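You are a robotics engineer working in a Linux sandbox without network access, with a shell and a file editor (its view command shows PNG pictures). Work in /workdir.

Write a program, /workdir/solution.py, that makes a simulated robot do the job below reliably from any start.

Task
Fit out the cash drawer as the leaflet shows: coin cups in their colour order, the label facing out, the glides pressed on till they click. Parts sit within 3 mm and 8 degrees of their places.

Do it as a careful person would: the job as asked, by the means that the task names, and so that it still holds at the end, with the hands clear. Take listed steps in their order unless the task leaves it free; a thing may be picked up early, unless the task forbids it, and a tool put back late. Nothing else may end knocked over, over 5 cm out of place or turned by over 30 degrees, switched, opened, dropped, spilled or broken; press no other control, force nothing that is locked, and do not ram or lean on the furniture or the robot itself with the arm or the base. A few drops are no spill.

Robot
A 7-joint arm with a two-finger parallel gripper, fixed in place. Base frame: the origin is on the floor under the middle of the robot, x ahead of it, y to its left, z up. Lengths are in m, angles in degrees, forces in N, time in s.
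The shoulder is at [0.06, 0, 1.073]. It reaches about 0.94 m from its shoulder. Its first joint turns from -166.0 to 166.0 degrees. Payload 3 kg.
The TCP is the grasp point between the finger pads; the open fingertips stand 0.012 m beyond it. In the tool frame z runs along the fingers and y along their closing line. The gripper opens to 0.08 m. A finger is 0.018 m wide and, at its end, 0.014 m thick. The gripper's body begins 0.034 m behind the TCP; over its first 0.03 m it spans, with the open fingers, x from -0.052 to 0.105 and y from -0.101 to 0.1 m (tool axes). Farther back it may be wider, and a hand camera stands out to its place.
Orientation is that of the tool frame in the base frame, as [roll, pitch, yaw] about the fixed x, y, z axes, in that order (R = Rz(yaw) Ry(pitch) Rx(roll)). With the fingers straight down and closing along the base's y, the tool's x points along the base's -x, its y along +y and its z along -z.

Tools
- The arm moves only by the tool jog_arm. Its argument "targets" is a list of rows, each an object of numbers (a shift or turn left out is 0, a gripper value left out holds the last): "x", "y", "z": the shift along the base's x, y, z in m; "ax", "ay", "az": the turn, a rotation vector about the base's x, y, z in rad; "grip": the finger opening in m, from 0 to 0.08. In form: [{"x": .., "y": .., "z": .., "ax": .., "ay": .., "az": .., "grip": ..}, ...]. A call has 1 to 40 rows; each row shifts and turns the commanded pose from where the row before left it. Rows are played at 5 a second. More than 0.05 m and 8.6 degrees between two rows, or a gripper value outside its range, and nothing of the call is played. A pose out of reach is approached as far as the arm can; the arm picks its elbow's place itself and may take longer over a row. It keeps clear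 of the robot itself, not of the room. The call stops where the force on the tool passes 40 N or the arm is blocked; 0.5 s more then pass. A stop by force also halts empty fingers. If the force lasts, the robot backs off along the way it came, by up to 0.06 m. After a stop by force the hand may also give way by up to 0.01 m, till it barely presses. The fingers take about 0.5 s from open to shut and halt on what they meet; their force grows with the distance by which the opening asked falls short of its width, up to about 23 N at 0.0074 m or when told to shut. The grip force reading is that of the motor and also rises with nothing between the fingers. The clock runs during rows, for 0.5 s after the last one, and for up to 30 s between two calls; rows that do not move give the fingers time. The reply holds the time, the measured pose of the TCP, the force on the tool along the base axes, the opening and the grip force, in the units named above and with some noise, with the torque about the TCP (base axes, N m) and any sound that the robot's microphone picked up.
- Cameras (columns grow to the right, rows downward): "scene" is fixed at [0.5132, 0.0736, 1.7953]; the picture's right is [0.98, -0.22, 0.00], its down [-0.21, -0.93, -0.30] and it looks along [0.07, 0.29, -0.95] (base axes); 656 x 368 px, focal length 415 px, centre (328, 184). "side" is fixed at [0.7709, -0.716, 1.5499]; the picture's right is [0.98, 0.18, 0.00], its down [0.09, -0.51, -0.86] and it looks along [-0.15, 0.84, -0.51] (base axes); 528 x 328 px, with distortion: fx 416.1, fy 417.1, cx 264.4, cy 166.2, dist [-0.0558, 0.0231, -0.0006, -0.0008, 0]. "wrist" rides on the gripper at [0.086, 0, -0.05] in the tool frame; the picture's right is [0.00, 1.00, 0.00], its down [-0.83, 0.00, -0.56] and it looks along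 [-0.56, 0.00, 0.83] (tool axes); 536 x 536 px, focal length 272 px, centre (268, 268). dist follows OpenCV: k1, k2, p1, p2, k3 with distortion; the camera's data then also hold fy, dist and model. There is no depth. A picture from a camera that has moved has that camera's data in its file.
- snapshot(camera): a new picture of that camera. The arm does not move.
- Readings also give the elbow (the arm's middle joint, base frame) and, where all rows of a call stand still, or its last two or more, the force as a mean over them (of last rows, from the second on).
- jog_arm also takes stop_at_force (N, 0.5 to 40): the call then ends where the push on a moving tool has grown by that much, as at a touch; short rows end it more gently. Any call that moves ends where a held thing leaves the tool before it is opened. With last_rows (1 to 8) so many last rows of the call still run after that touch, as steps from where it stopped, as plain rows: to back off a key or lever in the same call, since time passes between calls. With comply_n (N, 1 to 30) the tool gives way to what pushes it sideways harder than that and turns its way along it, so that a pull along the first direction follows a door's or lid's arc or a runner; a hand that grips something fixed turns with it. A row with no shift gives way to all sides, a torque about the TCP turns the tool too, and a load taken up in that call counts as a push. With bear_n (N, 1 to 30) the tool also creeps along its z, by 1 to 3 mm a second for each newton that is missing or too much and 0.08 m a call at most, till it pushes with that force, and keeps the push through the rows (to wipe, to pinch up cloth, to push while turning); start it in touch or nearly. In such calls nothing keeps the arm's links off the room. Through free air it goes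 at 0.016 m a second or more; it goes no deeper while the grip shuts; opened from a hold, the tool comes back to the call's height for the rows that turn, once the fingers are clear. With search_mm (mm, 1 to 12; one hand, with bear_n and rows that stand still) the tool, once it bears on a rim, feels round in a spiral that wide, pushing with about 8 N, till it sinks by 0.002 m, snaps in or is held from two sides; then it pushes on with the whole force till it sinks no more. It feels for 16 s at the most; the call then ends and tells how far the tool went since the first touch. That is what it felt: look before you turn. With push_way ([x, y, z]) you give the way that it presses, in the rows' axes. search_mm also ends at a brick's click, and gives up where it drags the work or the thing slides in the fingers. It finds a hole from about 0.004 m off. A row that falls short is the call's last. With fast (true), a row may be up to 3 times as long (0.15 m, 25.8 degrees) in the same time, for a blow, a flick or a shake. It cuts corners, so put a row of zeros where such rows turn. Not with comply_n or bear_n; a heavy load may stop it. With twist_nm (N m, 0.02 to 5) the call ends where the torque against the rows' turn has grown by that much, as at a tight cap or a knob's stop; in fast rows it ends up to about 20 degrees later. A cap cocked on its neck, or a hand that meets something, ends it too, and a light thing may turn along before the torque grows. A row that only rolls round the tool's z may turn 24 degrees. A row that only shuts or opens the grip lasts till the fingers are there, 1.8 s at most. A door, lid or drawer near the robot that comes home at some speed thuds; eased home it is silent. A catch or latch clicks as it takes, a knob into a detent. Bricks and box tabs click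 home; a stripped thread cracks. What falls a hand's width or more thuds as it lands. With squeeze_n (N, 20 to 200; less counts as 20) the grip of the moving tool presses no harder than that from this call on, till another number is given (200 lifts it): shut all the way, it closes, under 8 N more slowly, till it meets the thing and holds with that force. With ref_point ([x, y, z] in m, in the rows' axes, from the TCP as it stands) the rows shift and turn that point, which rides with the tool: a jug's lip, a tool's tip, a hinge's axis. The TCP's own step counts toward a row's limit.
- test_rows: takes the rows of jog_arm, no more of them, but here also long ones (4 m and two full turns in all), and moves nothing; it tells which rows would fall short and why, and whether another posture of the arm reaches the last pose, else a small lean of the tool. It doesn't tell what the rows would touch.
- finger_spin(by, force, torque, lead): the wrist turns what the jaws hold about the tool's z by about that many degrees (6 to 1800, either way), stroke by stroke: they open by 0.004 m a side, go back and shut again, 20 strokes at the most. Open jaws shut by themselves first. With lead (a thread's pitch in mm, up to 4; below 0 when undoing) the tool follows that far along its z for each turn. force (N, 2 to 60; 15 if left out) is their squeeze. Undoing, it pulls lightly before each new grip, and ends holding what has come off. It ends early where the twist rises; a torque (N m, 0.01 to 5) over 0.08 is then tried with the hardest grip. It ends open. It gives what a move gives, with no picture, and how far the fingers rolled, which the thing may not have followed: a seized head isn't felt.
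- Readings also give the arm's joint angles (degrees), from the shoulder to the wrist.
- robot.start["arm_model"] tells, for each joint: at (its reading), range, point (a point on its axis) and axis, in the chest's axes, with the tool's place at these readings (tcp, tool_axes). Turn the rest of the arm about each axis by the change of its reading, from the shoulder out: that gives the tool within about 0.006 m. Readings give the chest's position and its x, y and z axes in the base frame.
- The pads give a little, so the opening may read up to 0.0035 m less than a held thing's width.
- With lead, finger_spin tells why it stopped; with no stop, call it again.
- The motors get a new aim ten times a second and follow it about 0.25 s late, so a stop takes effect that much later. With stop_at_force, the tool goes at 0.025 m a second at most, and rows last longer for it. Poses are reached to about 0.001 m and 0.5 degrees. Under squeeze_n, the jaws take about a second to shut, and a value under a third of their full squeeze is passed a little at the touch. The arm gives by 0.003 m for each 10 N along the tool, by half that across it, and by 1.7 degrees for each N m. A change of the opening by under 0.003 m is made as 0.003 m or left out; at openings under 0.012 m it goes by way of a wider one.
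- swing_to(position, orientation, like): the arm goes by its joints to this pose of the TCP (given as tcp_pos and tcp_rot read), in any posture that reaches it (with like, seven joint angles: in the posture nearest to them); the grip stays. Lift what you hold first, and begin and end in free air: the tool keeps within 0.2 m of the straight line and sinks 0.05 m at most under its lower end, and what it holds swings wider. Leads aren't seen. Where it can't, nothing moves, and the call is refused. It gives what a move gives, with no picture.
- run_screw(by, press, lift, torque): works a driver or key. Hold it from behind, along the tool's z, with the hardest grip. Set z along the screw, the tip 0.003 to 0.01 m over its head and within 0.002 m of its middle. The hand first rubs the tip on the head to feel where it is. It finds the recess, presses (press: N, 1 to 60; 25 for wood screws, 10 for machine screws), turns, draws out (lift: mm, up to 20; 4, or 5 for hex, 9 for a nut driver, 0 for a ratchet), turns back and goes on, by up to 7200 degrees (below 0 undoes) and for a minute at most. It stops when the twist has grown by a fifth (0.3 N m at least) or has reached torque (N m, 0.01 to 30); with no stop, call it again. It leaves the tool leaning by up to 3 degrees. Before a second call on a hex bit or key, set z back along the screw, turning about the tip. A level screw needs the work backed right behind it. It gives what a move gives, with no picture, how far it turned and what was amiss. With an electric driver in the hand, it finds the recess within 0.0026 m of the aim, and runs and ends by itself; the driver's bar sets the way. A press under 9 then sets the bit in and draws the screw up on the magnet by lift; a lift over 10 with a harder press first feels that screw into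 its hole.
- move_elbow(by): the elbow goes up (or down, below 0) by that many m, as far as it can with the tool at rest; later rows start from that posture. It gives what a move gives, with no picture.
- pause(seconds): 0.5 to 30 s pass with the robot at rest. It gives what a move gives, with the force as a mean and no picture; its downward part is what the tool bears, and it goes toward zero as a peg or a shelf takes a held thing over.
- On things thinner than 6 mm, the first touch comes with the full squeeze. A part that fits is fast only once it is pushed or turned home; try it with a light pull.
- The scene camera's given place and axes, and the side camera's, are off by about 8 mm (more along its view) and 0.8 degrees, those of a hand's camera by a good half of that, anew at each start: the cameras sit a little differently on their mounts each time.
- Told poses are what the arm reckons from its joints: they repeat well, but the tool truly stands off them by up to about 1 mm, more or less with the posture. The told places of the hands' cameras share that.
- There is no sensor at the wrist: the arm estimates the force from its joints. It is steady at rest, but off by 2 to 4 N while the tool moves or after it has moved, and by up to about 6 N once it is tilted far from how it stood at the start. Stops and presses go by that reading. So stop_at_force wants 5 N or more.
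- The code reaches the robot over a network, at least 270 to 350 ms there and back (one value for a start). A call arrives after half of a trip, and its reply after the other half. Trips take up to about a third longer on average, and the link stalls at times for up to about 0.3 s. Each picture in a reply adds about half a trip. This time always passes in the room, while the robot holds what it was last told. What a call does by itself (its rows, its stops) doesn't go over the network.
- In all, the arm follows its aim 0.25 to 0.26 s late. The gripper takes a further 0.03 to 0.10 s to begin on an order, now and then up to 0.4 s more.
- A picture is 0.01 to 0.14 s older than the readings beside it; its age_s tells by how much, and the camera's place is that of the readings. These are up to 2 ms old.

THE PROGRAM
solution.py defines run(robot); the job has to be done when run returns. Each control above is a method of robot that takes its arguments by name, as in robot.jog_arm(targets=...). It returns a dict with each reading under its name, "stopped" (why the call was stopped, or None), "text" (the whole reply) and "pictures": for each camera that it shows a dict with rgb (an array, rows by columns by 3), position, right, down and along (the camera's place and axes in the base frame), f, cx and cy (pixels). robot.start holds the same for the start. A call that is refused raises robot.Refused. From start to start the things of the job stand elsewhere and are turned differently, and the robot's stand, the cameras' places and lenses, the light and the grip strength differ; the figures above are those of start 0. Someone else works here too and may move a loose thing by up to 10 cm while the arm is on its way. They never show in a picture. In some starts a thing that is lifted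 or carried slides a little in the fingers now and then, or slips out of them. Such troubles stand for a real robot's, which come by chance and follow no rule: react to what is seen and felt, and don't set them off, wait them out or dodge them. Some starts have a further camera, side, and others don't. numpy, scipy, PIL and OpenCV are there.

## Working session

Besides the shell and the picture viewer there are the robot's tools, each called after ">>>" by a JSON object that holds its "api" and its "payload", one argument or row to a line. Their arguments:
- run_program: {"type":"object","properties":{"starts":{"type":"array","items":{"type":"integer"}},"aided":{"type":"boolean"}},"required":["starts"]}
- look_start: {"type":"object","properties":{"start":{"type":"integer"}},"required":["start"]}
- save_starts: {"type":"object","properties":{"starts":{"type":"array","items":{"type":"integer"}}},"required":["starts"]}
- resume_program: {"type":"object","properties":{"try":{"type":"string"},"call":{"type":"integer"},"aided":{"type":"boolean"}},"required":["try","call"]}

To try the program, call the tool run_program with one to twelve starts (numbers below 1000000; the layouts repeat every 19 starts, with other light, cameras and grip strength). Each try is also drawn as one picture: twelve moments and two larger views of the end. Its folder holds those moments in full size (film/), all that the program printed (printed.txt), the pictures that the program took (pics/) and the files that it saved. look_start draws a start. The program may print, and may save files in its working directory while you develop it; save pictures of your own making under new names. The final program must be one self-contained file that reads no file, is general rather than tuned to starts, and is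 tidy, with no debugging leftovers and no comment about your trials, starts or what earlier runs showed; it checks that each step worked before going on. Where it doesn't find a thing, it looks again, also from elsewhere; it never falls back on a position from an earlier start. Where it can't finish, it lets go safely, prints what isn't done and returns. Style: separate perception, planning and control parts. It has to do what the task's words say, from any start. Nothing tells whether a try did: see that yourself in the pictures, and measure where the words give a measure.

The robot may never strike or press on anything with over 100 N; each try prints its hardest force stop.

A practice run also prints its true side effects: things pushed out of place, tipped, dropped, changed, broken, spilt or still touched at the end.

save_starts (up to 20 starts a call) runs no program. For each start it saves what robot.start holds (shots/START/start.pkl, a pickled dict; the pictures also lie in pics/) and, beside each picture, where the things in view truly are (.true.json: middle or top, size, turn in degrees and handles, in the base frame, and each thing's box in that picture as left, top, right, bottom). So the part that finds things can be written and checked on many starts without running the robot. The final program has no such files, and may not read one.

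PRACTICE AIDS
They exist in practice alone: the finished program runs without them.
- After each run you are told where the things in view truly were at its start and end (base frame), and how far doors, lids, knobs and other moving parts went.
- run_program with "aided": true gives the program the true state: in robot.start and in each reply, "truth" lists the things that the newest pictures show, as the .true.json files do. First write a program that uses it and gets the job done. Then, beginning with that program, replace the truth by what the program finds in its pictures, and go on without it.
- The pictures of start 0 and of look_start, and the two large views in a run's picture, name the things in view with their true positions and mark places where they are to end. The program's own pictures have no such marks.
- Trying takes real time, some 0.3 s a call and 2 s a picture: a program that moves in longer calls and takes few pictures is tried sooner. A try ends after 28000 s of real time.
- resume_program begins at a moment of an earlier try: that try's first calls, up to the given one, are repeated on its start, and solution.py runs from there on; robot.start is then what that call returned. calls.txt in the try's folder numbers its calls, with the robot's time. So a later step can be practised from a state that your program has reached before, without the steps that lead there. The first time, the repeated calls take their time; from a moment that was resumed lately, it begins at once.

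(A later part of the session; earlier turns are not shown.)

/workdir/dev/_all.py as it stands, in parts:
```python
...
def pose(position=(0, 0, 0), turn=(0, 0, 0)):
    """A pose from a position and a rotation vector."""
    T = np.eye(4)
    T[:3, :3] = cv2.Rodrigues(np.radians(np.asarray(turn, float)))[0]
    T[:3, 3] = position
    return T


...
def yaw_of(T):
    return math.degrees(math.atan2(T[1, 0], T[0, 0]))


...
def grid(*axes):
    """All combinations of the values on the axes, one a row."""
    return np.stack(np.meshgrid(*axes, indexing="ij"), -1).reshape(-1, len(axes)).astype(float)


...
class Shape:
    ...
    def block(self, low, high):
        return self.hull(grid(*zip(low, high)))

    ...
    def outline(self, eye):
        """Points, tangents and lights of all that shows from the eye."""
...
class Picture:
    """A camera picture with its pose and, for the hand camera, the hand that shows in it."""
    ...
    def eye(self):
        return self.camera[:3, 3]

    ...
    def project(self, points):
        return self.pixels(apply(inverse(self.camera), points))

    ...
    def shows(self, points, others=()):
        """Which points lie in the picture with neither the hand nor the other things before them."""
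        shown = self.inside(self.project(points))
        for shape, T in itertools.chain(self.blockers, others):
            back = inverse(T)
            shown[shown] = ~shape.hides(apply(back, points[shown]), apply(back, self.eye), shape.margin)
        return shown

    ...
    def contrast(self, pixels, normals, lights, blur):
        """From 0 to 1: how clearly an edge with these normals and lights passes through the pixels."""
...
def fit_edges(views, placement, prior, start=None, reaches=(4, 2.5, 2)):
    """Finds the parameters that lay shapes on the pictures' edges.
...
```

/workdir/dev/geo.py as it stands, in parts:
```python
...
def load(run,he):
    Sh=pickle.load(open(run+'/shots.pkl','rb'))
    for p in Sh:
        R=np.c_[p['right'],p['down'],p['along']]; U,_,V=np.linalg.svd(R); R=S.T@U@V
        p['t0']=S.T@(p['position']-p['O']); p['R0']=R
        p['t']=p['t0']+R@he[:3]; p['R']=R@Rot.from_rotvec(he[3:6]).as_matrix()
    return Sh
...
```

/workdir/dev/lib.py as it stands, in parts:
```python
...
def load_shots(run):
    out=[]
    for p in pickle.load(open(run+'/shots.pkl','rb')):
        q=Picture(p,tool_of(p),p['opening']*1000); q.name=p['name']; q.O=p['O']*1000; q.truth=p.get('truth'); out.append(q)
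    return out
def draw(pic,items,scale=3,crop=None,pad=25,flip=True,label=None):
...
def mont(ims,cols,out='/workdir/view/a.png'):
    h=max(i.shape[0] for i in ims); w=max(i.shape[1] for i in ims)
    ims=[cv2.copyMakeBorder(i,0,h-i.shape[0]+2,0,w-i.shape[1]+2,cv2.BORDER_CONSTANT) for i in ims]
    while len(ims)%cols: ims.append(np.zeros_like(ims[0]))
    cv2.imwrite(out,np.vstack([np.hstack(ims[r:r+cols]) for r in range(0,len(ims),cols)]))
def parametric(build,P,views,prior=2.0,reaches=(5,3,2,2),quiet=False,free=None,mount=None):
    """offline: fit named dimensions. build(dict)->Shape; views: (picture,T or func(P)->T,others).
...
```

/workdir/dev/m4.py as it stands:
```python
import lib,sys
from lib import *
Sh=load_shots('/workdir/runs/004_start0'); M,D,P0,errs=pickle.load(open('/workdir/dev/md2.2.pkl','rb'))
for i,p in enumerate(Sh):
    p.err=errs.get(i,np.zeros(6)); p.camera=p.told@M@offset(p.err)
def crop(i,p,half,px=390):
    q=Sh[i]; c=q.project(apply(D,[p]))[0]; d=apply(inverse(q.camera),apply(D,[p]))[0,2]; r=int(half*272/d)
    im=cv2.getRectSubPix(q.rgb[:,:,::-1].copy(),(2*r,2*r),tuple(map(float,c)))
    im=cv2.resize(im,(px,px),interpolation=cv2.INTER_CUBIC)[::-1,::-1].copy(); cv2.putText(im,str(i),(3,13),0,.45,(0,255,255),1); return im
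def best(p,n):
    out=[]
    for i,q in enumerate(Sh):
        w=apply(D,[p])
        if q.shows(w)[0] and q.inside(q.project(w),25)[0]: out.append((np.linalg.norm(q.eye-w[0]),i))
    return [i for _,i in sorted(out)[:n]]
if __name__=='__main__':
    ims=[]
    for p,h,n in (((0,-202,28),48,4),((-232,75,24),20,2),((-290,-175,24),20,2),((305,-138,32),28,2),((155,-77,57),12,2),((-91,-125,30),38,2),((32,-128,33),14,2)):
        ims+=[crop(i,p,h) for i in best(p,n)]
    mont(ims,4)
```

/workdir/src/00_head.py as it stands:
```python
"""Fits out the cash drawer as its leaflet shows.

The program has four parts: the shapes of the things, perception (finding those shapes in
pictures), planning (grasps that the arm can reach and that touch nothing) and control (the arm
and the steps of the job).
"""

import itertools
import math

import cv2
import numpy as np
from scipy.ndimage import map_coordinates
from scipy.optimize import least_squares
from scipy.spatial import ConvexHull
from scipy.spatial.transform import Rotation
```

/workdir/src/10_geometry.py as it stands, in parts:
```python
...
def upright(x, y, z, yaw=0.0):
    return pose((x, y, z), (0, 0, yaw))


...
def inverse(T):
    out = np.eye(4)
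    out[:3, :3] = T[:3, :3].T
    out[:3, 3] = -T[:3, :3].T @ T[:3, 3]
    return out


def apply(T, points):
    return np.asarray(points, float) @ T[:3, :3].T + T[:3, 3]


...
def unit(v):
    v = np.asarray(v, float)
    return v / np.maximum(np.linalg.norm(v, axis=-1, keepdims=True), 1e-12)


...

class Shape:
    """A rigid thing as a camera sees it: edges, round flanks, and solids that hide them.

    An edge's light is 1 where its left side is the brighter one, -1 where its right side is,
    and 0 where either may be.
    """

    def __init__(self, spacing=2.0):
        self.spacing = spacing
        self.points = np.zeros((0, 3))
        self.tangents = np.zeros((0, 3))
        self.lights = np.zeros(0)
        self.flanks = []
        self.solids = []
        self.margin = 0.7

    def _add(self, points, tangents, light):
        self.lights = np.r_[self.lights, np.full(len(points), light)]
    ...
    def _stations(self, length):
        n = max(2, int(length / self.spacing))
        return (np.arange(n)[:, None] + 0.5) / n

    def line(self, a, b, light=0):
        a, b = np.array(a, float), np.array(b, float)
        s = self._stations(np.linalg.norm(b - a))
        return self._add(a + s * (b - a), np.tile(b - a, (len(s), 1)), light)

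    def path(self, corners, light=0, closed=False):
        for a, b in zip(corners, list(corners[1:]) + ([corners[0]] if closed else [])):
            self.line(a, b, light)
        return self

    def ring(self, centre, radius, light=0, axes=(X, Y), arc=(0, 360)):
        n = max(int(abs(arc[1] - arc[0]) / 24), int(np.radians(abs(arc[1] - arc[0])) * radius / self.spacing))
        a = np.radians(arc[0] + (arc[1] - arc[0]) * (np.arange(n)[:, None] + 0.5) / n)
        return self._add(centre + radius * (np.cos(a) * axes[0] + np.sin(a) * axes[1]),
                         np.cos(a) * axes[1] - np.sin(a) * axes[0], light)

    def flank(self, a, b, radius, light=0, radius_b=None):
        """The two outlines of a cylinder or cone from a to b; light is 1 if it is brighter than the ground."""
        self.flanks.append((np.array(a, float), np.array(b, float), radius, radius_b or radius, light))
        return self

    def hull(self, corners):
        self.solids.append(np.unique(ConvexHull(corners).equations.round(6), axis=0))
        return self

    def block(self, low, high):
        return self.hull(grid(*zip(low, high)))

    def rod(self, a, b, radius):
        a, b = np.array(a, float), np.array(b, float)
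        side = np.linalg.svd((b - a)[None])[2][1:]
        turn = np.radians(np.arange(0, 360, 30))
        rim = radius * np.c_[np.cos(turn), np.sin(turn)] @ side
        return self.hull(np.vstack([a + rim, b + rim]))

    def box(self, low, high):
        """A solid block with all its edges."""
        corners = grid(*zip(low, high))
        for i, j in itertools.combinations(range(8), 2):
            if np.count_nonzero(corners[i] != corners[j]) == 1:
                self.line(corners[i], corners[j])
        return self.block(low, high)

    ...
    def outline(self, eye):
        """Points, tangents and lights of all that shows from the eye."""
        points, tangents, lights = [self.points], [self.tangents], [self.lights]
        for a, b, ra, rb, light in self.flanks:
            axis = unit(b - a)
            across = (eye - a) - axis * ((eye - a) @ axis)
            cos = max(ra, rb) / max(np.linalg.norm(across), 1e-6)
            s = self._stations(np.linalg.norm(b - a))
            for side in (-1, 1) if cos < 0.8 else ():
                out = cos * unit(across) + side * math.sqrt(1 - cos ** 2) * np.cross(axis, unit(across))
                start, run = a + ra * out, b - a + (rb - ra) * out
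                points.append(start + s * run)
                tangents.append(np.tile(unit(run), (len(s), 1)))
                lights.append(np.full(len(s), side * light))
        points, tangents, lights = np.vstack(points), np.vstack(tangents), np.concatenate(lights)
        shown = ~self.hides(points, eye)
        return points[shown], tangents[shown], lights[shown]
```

View /workdir/view/a.png

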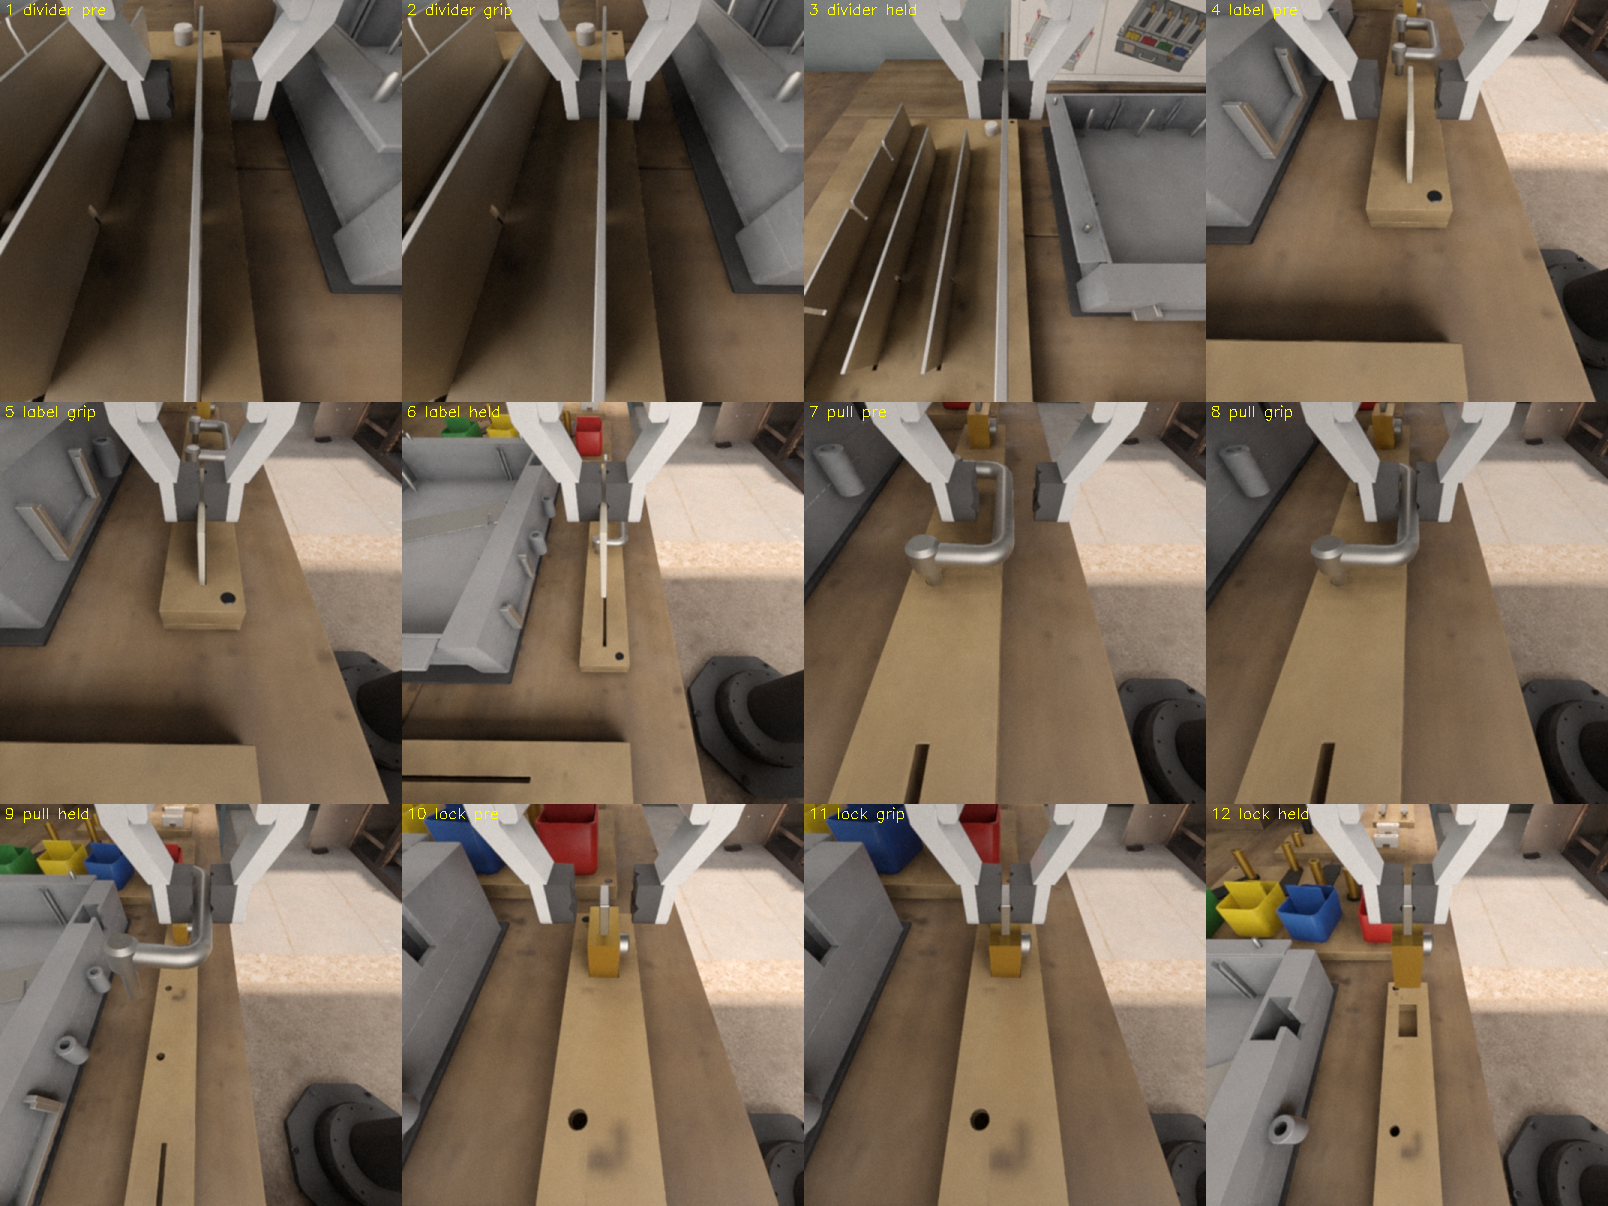

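```bash
cd /workdir && python - <<'E'
s=open('src/10_geometry.py').read()
s=s.replace('''        self.flanks = []
        self.solids = []
''','''        self.flanks = []
        self.bodies = []
        self.solids = []
        self.corners = []
''')
s=s.replace('''        self.solids.append(np.unique(ConvexHull(corners).equations.round(6), axis=0))
        return self
''','''        self.solids.append(np.unique(ConvexHull(corners).equations.round(6), axis=0))
        self.corners.append(np.asarray(corners, float))
        return self

    def body(self, corners, light=0):
        """A convex solid that shows by its silhouette; light is 1 if it is brighter than the ground."""
        self.bodies.append((np.asarray(corners, float), light))
        return self.hull(corners)
''')
s=s.replace('''        points, tangents, lights = np.vstack(points)''','''        for corners, light in self.bodies:
            ahead = unit(corners.mean(0) - eye)
            right = np.linalg.svd(ahead[None])[2][1]
            local = (corners - eye) @ np.c_[right, np.cross(right, ahead), ahead]
            rim = corners[cv2.convexHull((local[:, :2] / local[:, 2:]).astype(np.float32), returnPoints=False)[:, 0]]
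            runs = np.roll(rim, -1, 0) - rim
            ends = np.cumsum(np.linalg.norm(runs, axis=1))
            s = self._stations(ends[-1])[:, 0] * ends[-1]
            side = np.searchsorted(ends, s)
            points.append(rim[side] + runs[side] - (ends[side] - s)[:, None] * unit(runs[side]))
            tangents.append(unit(runs[side]))
            lights.append(np.full(len(s), light))
        points, tangents, lights = np.vstack(points)''')
s=s.replace('''class Shape:''','''def circle(radius, z, count=24):
    turn = np.radians(np.arange(count) * 360 / count)
    return np.c_[radius * np.cos(turn), radius * np.sin(turn), np.full(count, z)]


def rounded(half_x, half_y, radius, z):
    """The corners of a level rectangle with round corners, anticlockwise."""
    arcs = apply(upright(0, 0, 0, 11.25), circle(radius / math.cos(math.radians(11.25)), z, 16))
    return arcs + np.sign(arcs) * (half_x - radius, half_y - radius, 0)


class Shape:''')
s=s.replace('''        turn = np.radians(np.arange(0, 360, 30))
        rim = radius * np.c_[np.cos(turn), np.sin(turn)] @ side
''','''        rim = circle(radius, 0, 12)[:, :2] @ side
''')
open('src/10_geometry.py','w').write(s)
E
cat > dev/m6.py <<'E'
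from m4 import *
def ld(g):
    s=Shape(1.013)
    for u in (-72,0,72):
        for j in (-1,1):
            s.path([(u+j*g.w,1,g.b+1),(u+j*g.w,1,g.c),(u+j*g.m,1,44)]).line((u+j*g.m,-.8,44),(u+j*g.m,.8,44))
        s.line((u-1,1,g.b),(u+1,1,g.b))
    for j in (-1,1): s.line((j*g.l,1,16),(j*g.l,1,43)).line((j*80,1,44),(j*140,1,44),-j).line((j*80,-1,44),(j*140,-1,44),j)
    return s
P=dict(w=1.3,b=22,c=40,m=3.5,l=142,x=-332,y=-53)
def pp(d): return D@upright(d['x'],d['y'],5,-90)
P=parametric(ld,P,[(Sh[i],pp,()) for i in (38,39,40,41,42)],reaches=(3,2,2,2)); sh=ld(type('g',(),P))
ims=[draw(Sh[40],[(sh,pp(P))],scale=6,crop=(110,305,310,365)),draw(Sh[41],[(sh,pp(P))],scale=6,crop=(200,305,400,365))]
def lock(g):
    s=Shape(1.513)
    s.box((-15,-7,12),(15,7,30)).box((-7.8,-1.8,30),(7.8,1.8,44)).ring((0,g.f,g.z),g.r,0,axes=(X,Z)).flank((0,-7.5,g.z),(0,g.f+.5,g.z),g.r2).rod((0,-7,19),(0,-12,19),4.5)
    return s
P=dict(f=-13,z=19,r=5,r2=5.5,x=110,y=-195)
def pp(d): return D@upright(d['x'],d['y'],5)
ids=best((110,-195,30),8)
P=parametric(lock,P,[(Sh[i],pp,()) for i in ids],reaches=(5,4,3,2,2,2)); sh=lock(type('g',(),P))
ims2=[draw(Sh[i],[(sh,pp(P))],scale=400,pad=8) for i in ids[:3]]
ims3=[crop(i,(-91,-125,30),36,400) for i in best((-91,-125.9,30),12) if apply(inverse(D),Sh[i].eye)[1]<-130][:3]
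mont(ims2+ims3,3); a=cv2.imread('view/a.png'); mont(ims+[a[:402],a[402:]],1)
E
python dev/m6.py
```

```text
w=1.54 b=21.46(0.2) c=39.75(0.4) m=3.80 l=141.09 x=-332.06 y=-52.86 | med 0.32
f=-12.50 z=18.44 r=4.99 r2=5.93 x=110.14 y=-194.81 | med 0.4
```

View /workdir/view/a.png

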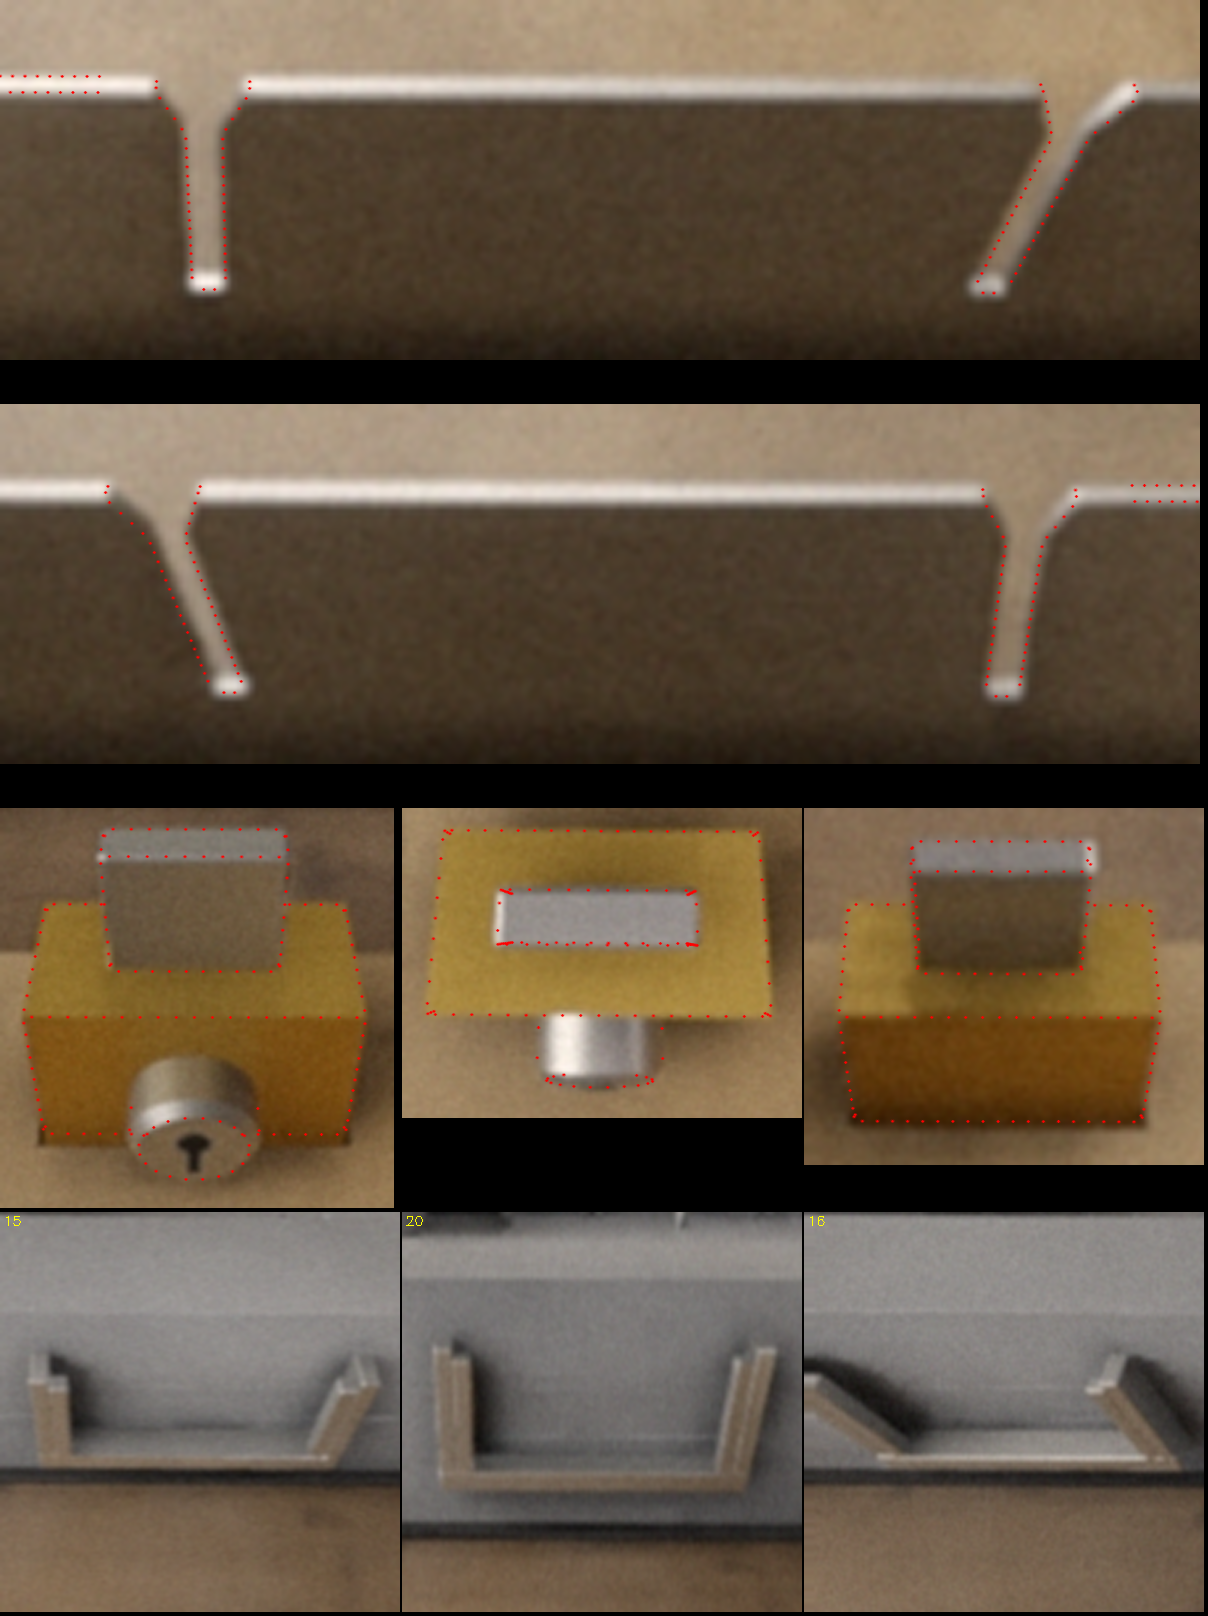

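```bash
cd /workdir && cat > dev/m7.py <<'E'
from m4 import *
S5=load_shots('/workdir/runs/005_start0')
for p in S5: p.err=np.zeros(6); p.camera=p.told@M
def hold(g):
    s=Shape(1.013); vf=-121.85
    s.line((-140,vf,53),(-40,vf,53),1).line((-140,-99.77,53),(-40,-99.77,53),-1).line((-140,vf,3.33),(-40,vf,3.33),1).line((-152.08,-120,53),(-152.08,-102,53),-1).line((-143.35,-97,53),(-143.35,0,53),1)
    s.ring((-32,-128.2,37.15),3.22,-1).flank((-32,-128.2,16),(-32,-128.2,33),6.68).rod((-32,-128.2,14),(-32,-128.2,36),6.4)
    s.block((-152,-121.5,3),(152,-100.5,52.5))
    for j in (-1,1):
        a,b,c=g.hu+j*g.ho,g.hu+j*g.hp,g.hu+j*g.hi
        s.path([(a,g.hv,16),(a,g.hv,g.zt),(a,vf,g.zt)]).path([(a,g.hv,g.zt),(b,g.hv,g.zt),(b,vf,g.zt)])
        s.path([(c,g.hv,18),(c,g.hv,g.zl),(c,g.lv,g.zl),(b,g.lv,g.zl)]).line((c,g.hv,g.zl),(b,g.hv,g.zl)).line((c,g.lv,18),(c,g.lv,g.zl))
        s.block((-91.2+j*25.9,-125.3,14),(-91.2+j*28.2,-121,42.5)).block((-91.2+j*23.6,-125.3,14),(-91.2+j*27,-124.5,40))
    s.line((g.hu-26,g.hv,g.hb),(g.hu+26,g.hv,g.hb)).line((g.hu-21,g.hv,g.hb1),(g.hu+21,g.hv,g.hb1))
    return s
P=dict(hu=-91.2,ho=28.66,hp=25.5,hi=23.27,hv=-125.75,lv=-124.5,zt=43.3,zl=41,hb=13.7,hb1=16.6)
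ps=[Sh[i] for i in best((-91,-125.9,35),14)]+[S5[i] for i in (4,5,6,9)]
P=parametric(hold,P,[(p,D,()) for p in ps],reaches=(2,2,1.5,1.5),free=(.3,.03),mount={'M':M,'sd':(.01,.001)}); sh=hold(type('g',(),P))
ims=[]
for p in ps[:8]+ps[-4:]:
    c=p.project(apply(D,grid((-122,-60),(-127,-121),(12,46)))); cr=(*np.maximum(c.min(0)-4,0).astype(int),*np.minimum(c.max(0)+4,536).astype(int))
    ims.append(draw(p,[(sh,D)],scale=400,crop=cr))
mont(ims,4)
E
python dev/m7.py
```

```text
hu=-91.33 ho=28.64 hp=25.44 hi=23.26 hv=-125.21 lv=-125.25 zt=43.37 zl=40.86 hb=13.34 hb1=16.33 | med 0.16
```

View /workdir/view/a.png

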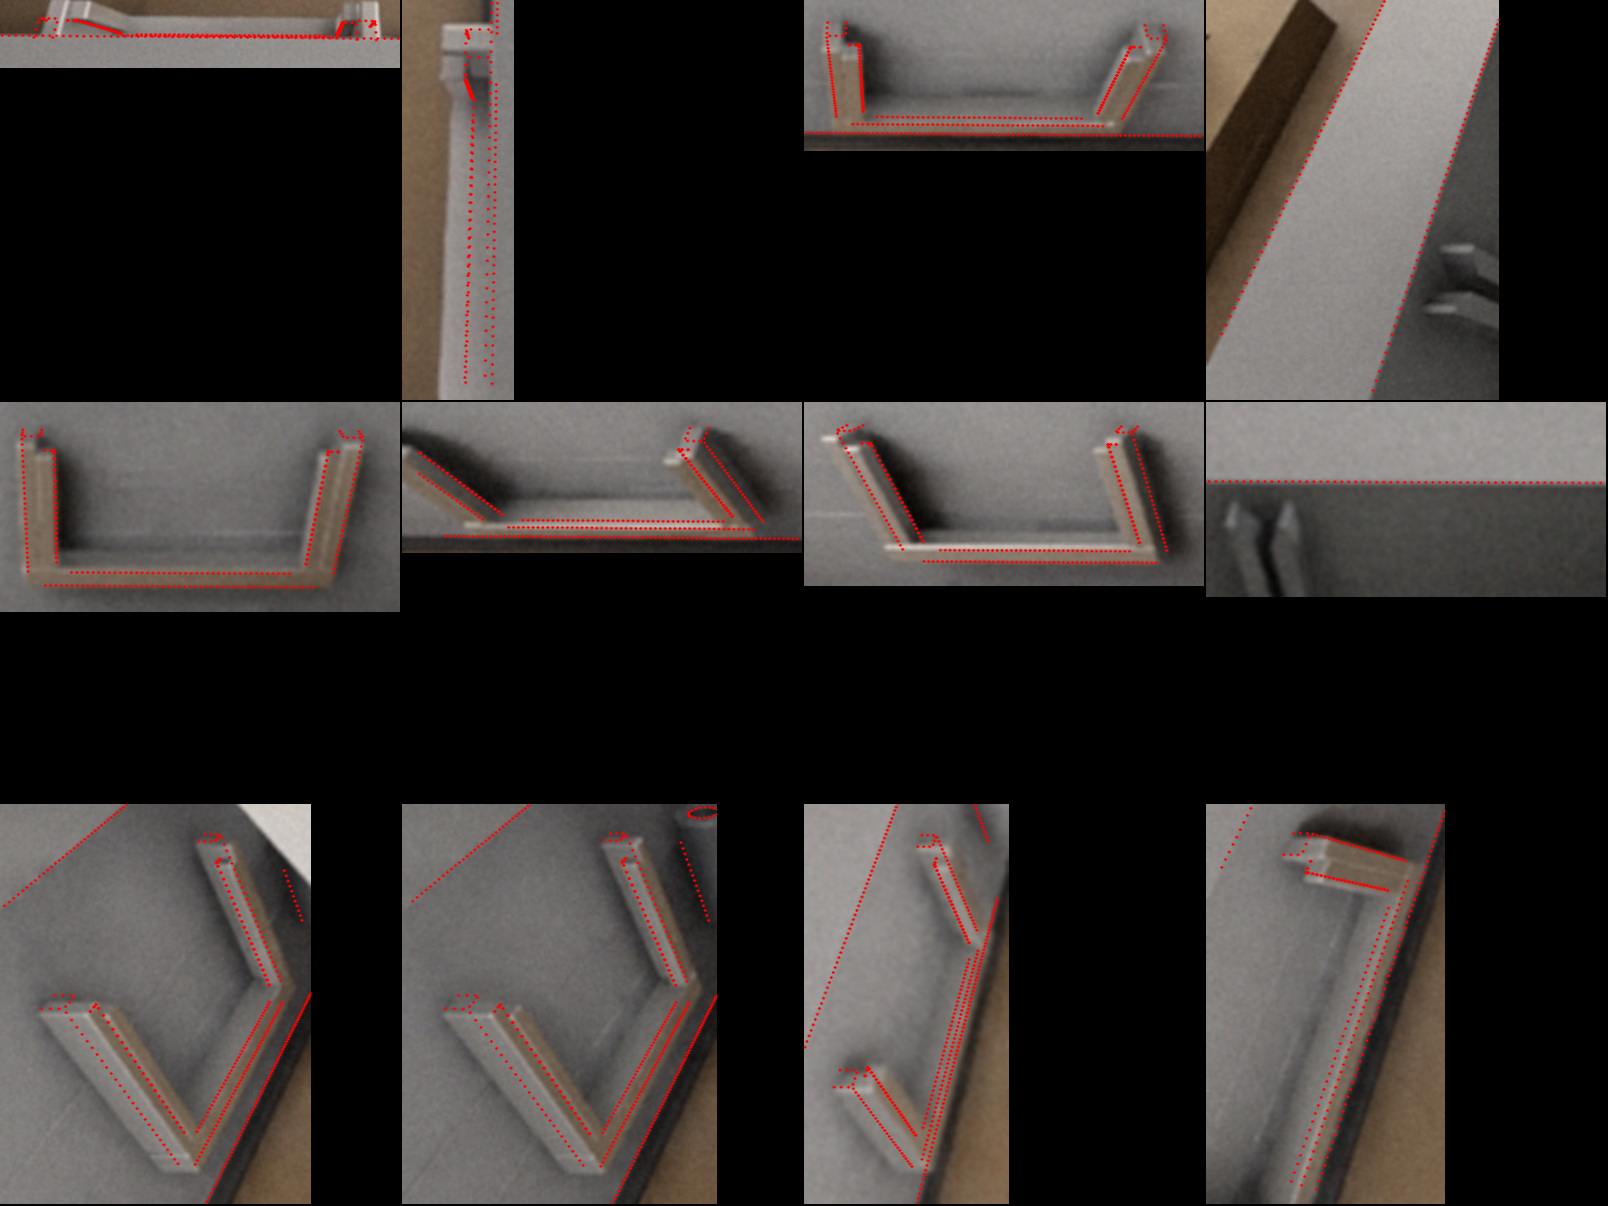

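```bash
cd /workdir && sed -i 's/hv=-125.75,lv=-124.5,zt=43.3,zl=41,hb=13.7,hb1=16.6/hv=-127.6,lv=-125.3,zt=44,zl=41.3,hb=15,hb1=18/; s/-125.3,14),(-91.2+j\*28.2/-127,16),(-91.2+j*28.2/; s/-125.3,14),(-91.2+j\*27,-124.5/-127,16),(-91.2+j*27,-125.7/; s/reaches=(2,2,1.5,1.5)/reaches=(3,2,2,1.5,1.5)/' dev/m7.py && python dev/m7.py
```

```text
hu=-91.84 ho=28.19 hp=25.83 hi=22.75 hv=-128.38 lv=-125.43 zt=43.10 zl=41.09 hb=15.37 hb1=18.61 | med 0.14
```

View /workdir/view/a.png

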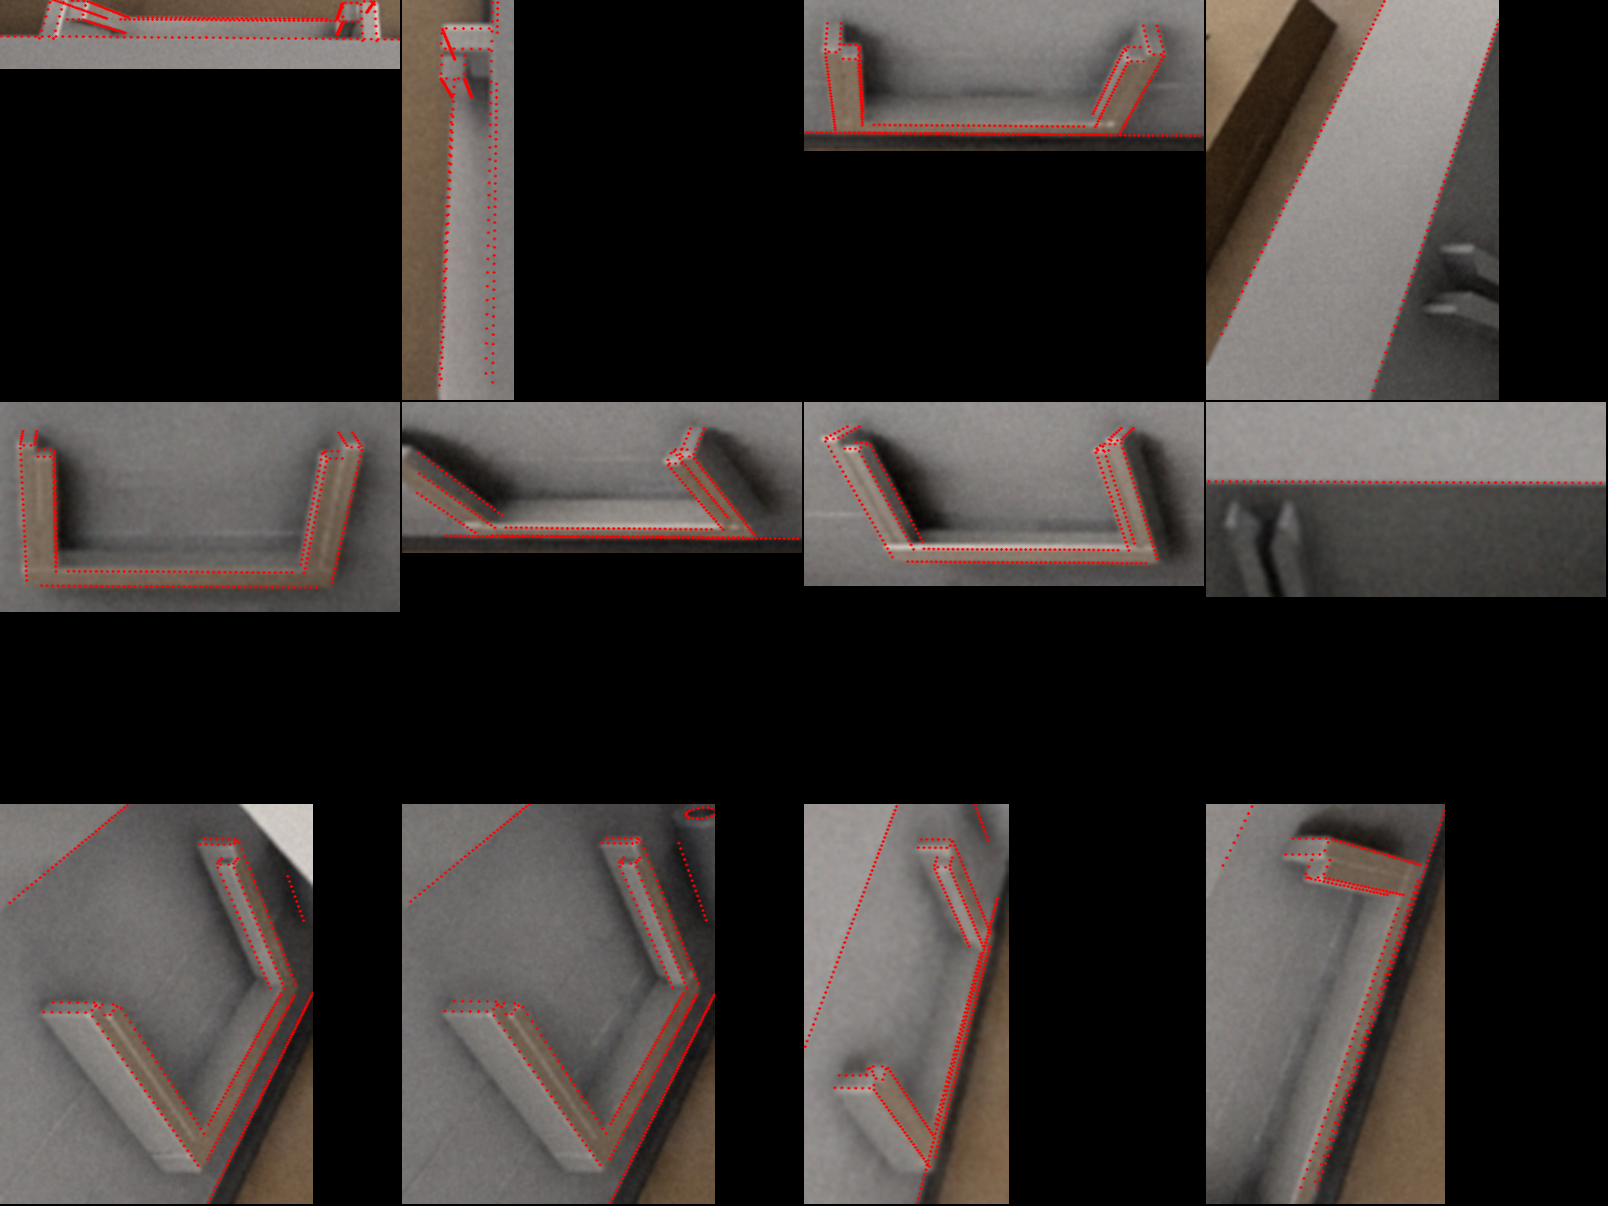

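```bash
cd /workdir && cat > src/20_shapes.py <<'E'
# ----------------------------------------------------------------------------
# The shapes of the things
#
# The drawer's frame lies on the table under the middle of its tray: x to the right, y to the
# rear.  A part's frame lies at the middle of its foot and has the drawer's axes once it is fitted.
# ----------------------------------------------------------------------------

RIM, FLOOR, FRONT = 53.0, 6.0, -121.85
CELLS = (-108.0, -36.0, 36.0, 108.0)
CROSS_GUIDES, LONG_GUIDE, PIN_ROW = (-72.0, 0.0, 72.0), -46.75, 84.0
POCKET, HOLDER, SOCKETS = (89.95, -110.8), (-91.9, -123.6), (0.0, -128.2)
STUDS = [(x, y) for y in (82.8, -76.8) for x in (-155.4, 155.4)]


def drawer_shape():
    shape = Shape(2.5)
    x, y, (px, py), hx = 143.35, 99.77, POCKET, HOLDER[0]
    shape.line((-148, FRONT, RIM), (px - 9, FRONT, RIM), 1).line((px + 9, FRONT, RIM), (148, FRONT, RIM), 1)
    shape.line((-140, -y, RIM), (140, -y, RIM), -1).line((-140, y, RIM), (140, y, RIM), 1)
    shape.line((-140, 102.95, RIM), (140, 102.95, RIM), -1).line((-140, FRONT, 3.3), (140, FRONT, 3.3), 1)
    shape.path([(px + a, py + b, RIM) for a, b in
                ((-6.6, -7.4), (-15.4, -7.4), (-15.4, 7.4), (15.4, 7.4), (15.4, -7.4), (6.6, -7.4))], 1)
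    shape.block((-152, FRONT, 0), (152, -y, RIM)).block((-146, y, 0), (146, 103, RIM))
    for side in (-1, 1):
        shape.line((side * 164, -97, 52.85), (side * 164, 98, 52.85), side)
        shape.line((side * x, -97, RIM), (side * x, 97, RIM), -side)
        shape.line((side * 152.1, -120, RIM), (side * 152.1, -102, RIM), side)
        shape.line((px + side * 6.6, FRONT, 37), (px + side * 6.6, FRONT, 52))
        shape.block((side * x, -y, 0), (side * 164, 103, 52.85))
        socket = np.array([side * 32, SOCKETS[1], 0])
        shape.ring(socket + 37.15 * Z, 3.2, -1).flank(socket + 16 * Z, socket + 33 * Z, 6.7)
        shape.rod(socket + 14 * Z, socket + 36.5 * Z, 6.6)
        shape.line((hx + side * 28.2, -128.4, 17), (hx + side * 28.2, -128.4, 42))
        shape.line((hx + side * 22.75, -128.4, 20), (hx + side * 22.75, -128.4, 40))
        shape.block((hx + side * 22.75, -128.4, 15.4), (hx + side * 28.2, FRONT, 41))
        for wall in (-1, 1):
            shape.line((side * 138, LONG_GUIDE + wall * 1.3, 10), (side * 138, LONG_GUIDE + wall * 1.3, 42), wall * side)
            for guide in CROSS_GUIDES:
                shape.line((guide + wall * 1.3, side * 95, 10), (guide + wall * 1.3, side * 95, 42), -wall * side)
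    for cell in CELLS:
        shape.flank((cell, PIN_ROW, 14), (cell, PIN_ROW, 36), 3.0)
    for stud in STUDS:
        shape.flank((*stud, 54), (*stud, 59), 2.25).rod((*stud, RIM), (*stud, 61), 2.25)
    return shape


def leaflet_shape():
    """The room that the leaflet and its stand take up behind the drawer."""
    return Shape().hull([(x, y, z) for x in (-225, 225) for y, z in ((128, 0), (132, 40), (277, 322), (330, 0))])


def divider_shape(half, slots=()):
    shape = Shape(2.0)
    cuts = [-half] + [slot + side * 3.8 for slot in slots for side in (-1, 1)] + [half]
    for a, b in zip(cuts[::2], cuts[1::2]):
        shape.line((a + 1, -1, 44), (b - 1, -1, 44), 1).line((a + 1, 1, 44), (b - 1, 1, 44), -1)
        shape.line((a, -0.5, 44), (a, 0.5, 44), -1).line((b, -0.5, 44), (b, 0.5, 44), 1)
    for x, y in grid((-half, half), (-1, 1)):
        shape.line((x, y, 15), (x, y, 43))
    for slot, side, y in grid(slots, (-1, 1), (-1, 1)) if slots else ():
        shape.line((slot + side * 1.5, y, 24), (slot + side * 1.5, y, 39))
    return shape.block((-half, -1, 0), (half, 1, 44))


def weight_shape():
    shape = Shape(2.0)
    shape.ring(37 * Z, 3.15, -1).body(np.vstack([circle(7, 2), circle(7, 36.2), circle(6.2, 37)]))
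    shape.ring(2 * Z, 11.3, -1, arc=(0, 180)).line((-10, -76.3, 2), (10, -76.3, 2), -1)
    shape.line((15, -70, 2), (11.3, 0, 2), -1).line((-11.3, 0, 2), (-15, -70, 2), -1)
    return shape.block((-11, -76, 0), (11, 7, 2))


def cup_shape():
    shape = Shape(2.5)
    shape.body(np.vstack([rounded(28.6, 21, 5.5, 0), rounded(30, 22, 7, 33.3)]))
    shape.path(rounded(28.27, 20.27, 5.5, 34), -1, closed=True)
    return shape.body(grid((-1.4, 1.4), (-20, 20), (33, 45.6)))


def lock_shape():
    shape = Shape(1.5)
    shape.path([(-15, -7, 30), (15, -7, 30), (15, 7, 30), (-15, 7, 30)], closed=True).block((-15, -7, 0), (15, 7, 30))
    for x, y in grid((-15, 15), (-7, 7)):
        shape.line((x, y, 12), (x, y, 29))
    shape.box((-7.8, -1.8, 30), (7.8, 1.8, 44))
    return shape.body(apply(pose((0, -7, 18.45), (90, 0, 0)), np.vstack([circle(5.9, 0), circle(5.9, 4.6), circle(5, 5.5)])))


def label_shape():
    shape = Shape(1.5)
    shape.line((-24, -1, 38), (24, -1, 38), 1).line((-24, 1, 38), (24, 1, 38), -1)
    for x, y in grid((-25, 25), (-1, 1)):
        shape.line((x, y, 12), (x, y, 37))
    return shape.block((-25, -1, 0), (25, 1, 38))


def pull_shape():
    """The pull's frame lies midway between the tips of its pins."""
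    shape = Shape(1.5)
    for x in (-32, 32):
        shape.ring((x, 0, 29.25), 3.95).flank((x, 0, 21), (x, 0, 27.5), 5.4).rod((x, 0, 20), (x, 0, 28.5), 5.3)
        shape.flank((x, 0, 12), (x, 0, 19), 2.95).rod((x, 0, 0), (x, 0, 20), 2.9)
        shape.flank((x, -7, 24.25), (x, -19, 24.25), 3.9).rod((x, 0, 24.25), (x, -24, 24.25), 3.8)
    return shape.flank((-24, -26.1, 24.25), (24, -26.1, 24.25), 3.9).rod((-30, -26.1, 24.25), (30, -26.1, 24.25), 3.8)


def glide_shape():
    return Shape(1.5).body(np.vstack([circle(8, 0), circle(8, 10.7), circle(6.85, 12)]))


def finger_shape(opening):
    """The two fingers, in the tool frame."""
    shape, gap = Shape(), opening / 2
    shape.margin = 0.0
    for side in (-1, 1):
        shape.block((-10, side * (gap - 0.3), -10), (10, side * (gap + 14.5), 12))
        shape.hull(np.vstack([grid((-10.5, 10.5), side * (gap + np.array([5, 15.5])), [-6]),
                              grid((-12, 12), side * (gap + np.array([13, 27])), [-24]),
                              grid((-12, 12), side * (gap + np.array([13, 29])), [-40])]))
    return shape


DRAWER, LEAFLET = drawer_shape(), leaflet_shape()
E
cat > src/35_search.py <<'E'
def sweep(pictures, shape, frame, region, levels, yaws, cell, blur, count=6, others=()):
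    """The likeliest upright poses of a shape in a region (x0, x1, y0, y1) of a frame, by its edges.

    Gives (evidence, pose) pairs, the best first.
    """
    pad = int(np.linalg.norm(np.vstack(shape.corners)[:, :2], axis=1).max() / cell) + 3
    xs, ys = (low + cell * np.arange(-pad, int((high - low) / cell) + 1 + pad) for low, high in (region[:2], region[2:]))
    nx, ny, ground = len(xs) - 2 * pad, len(ys) - 2 * pad, grid(xs, ys, [0]).reshape(len(xs), len(ys), 3)
    storey = max(cell, 3.0)

    @functools.cache
    def layer(picture, height):
        points = apply(frame, ground + height * storey * Z)
        shown = picture.shows(points[::2, ::2].reshape(-1, 3), others).reshape(points[::2, ::2].shape[:2])
        pixels = picture.project(points)
        runs = [(picture.project(points + 0.1 * axis) - pixels).astype(np.float32) for axis in frame[:3, :3].T]
        return pixels, runs, shown.repeat(2, 0).repeat(2, 1)[:len(xs), :len(ys)]

    @functools.cache
    def response(picture, height, heading, light):
        pixels, runs, shown = layer(picture, height)
        run = runs[2] if heading is None else math.cos(heading) * runs[0] + math.sin(heading) * runs[1]
        return np.where(shown, picture.contrast(pixels, unit(run[..., ::-1] * (1, -1)), light, blur) - 0.25, 0).astype(np.float32)

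    best, choice = np.full((nx, ny), -np.inf), np.zeros((nx, ny, 2))
    for yaw in yaws:
        turn = upright(0, 0, 0, yaw)
        middle = frame @ upright(np.mean(region[:2]), np.mean(region[2:]), np.mean(levels), yaw)
        marks = []
        for picture in pictures:
            points, tangents, lights = shape.outline(apply(inverse(middle), picture.eye))
            pick = np.unique(np.linspace(0, len(points) - 1, 90).astype(int))
            for point, tangent, light in zip(apply(turn, points[pick]), apply(turn, tangents[pick]), lights[pick]):
                half, step = divmod(round(math.atan2(tangent[1], tangent[0]) * 8 / math.pi), 8)
                heading, sense = (None, np.sign(tangent[2])) if abs(tangent[2]) > 0.7 else (step * math.pi / 8, (-1) ** half)
                marks.append((picture, point[2], heading, light * sense, *(pad + np.round(point[:2] / cell).astype(int))))
        for level in levels:
            total = np.zeros((nx, ny), np.float32)
            for picture, z, heading, light, i, j in marks:
                total += response(picture, round((level + z) / storey), heading, light)[i:i + nx, j:j + ny]
            total *= len(pictures) / len(marks)
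            choice[total > best] = level, yaw
            best = np.maximum(best, total)
    found, apart = [], max(2, int(12 / cell))
    while len(found) < count and best.max() > 0:
        i, j = np.unravel_index(best.argmax(), best.shape)
        found.append((best[i, j], frame @ upright(xs[i + pad], ys[j + pad], *choice[i, j])))
        best[max(i - apart, 0):i + apart + 1, max(j - apart, 0):j + apart + 1] = 0
    return found


def settle_upright(pictures, shape, T, prior, others=(), reaches=(4, 2.5, 2)):
    """Refines the place, height and yaw of an upright shape; gives its pose and the fit."""
    def placement(x):
        return [T @ upright(*x)] * len(pictures)

    fit = fit_edges([(picture, shape, others) for picture in pictures], placement, prior, reaches=reaches)
    return placement(fit.x)[0], fit
E
sed -i 's/^import itertools/import functools\nimport itertools/' src/00_head.py
cat > dev/c1.py <<'E'
from lib import *
import json,time
def start(k):
    s=pickle.load(open(f'/workdir/shots/{k}/start.pkl','rb')); c=None
    for f in glob.glob(f'/workdir/shots/{k}/pics/*.true.json'):
        for t in json.load(open(f))['things']:
            if t['name']=='drawer pull': c=np.array(t['centre'])*1000
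    return s,upright(c[0],c[1],740,-45)@upright(0,200.4,0)
if __name__=='__main__':
  ims=[]
  for k in map(int,sys.argv[1:]):
    s,D=start(k)
    for n,d in s['pictures'].items():
        if n=='wrist': continue
        p=Picture(d); t=time.time()
        F=sweep([p],DRAWER,np.eye(4),(-300,900,-900,900),(700,740,780),np.arange(0,360,3),6,1.2,count=3)
        out=[]
        for e,T in F:
            T2,f=settle_upright([p],DRAWER,T,(10,10,30,3),reaches=(3,2,2)); E=inverse(D)@T2
            out.append(f'{e:.2f} {f.support:.2f} {E[:3,3].round()} {yaw_of(E):.0f}')
        print(k,n,'%.1fs'%(time.time()-t),' | '.join(out))
E
python dev/c1.py 0 1 2 3 4 5
```

```text
0 scene 3.4s 0.25 0.92 [-7. -4. 18.] -1 | 0.23 0.92 [-7. -4. 18.] -1 | 0.13 0.68 [ -7. -23.  19.] 179
0 side 3.7s 0.22 0.89 [ 1. -1.  2.] 1 | 0.17 0.88 [ 3. -2.  3.] 1 | 0.15 0.89 [-1.  0. -0.] 1
1 scene 2.9s 0.24 0.83 [11. -2. 14.] -1 | 0.18 0.60 [-3. -2. 13.] -1 | 0.15 0.56 [ 11. -21.  15.] 179
1 side 3.4s 0.14 0.77 [-4. -1.  5.] -0 | 0.11 0.59 [ -6. -21.   7.] 180 | 0.11 0.77 [-5. -1.  5.] -0
2 scene 3.1s 0.14 0.69 [-23. -14.  -0.] -0 | 0.14 0.90 [  0.   3. -21.] -0 | 0.10 0.59 [-58. -40.  31.] -0
2 side 3.4s 0.23 0.91 [ 0.  3. -2.] 0 | 0.16 0.49 [ 71. -24.  44.] 0 | 0.15 0.47 [ 36. -18.  33.] 0
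3 scene 3.2s 0.24 0.90 [ 4. 10.  8.] -0 | 0.12 0.43 [-104.  309.   -1.] -82 | 0.12 0.58 [ 8. -8. 59.] -0
3 side 3.2s 0.21 0.85 [-3.  2.  7.] 0 | 0.20 0.85 [-2.  1.  8.] 0 | 0.15 0.86 [-3.  2.  6.] 0
4 scene 3.2s 0.25 0.89 [-17.  10.  -3.] 0 | 0.14 0.60 [-17.  -9.  -3.] -180 | 0.12 0.45 [-21.  42. -26.] -180
4 side 2.8s 0.15 0.81 [-7.  6. -6.] 0 | 0.13 0.48 [-70. -45.  38.] -180 | 0.11 0.49 [-51. -47.  42.] 180
5 scene 2.7s 0.24 0.89 [ -0.  -8. -16.] -0 | 0.18 0.88 [ -0.  -8. -16.] -0 | 0.10 0.51 [ 87. 266.  33.] 91
5 side 3.2s 0.21 0.83 [3. 4. 4.] 1 | 0.14 0.66 [  2. -16.   6.] -179 | 0.12 0.86 [3. 5. 3.] 1
```

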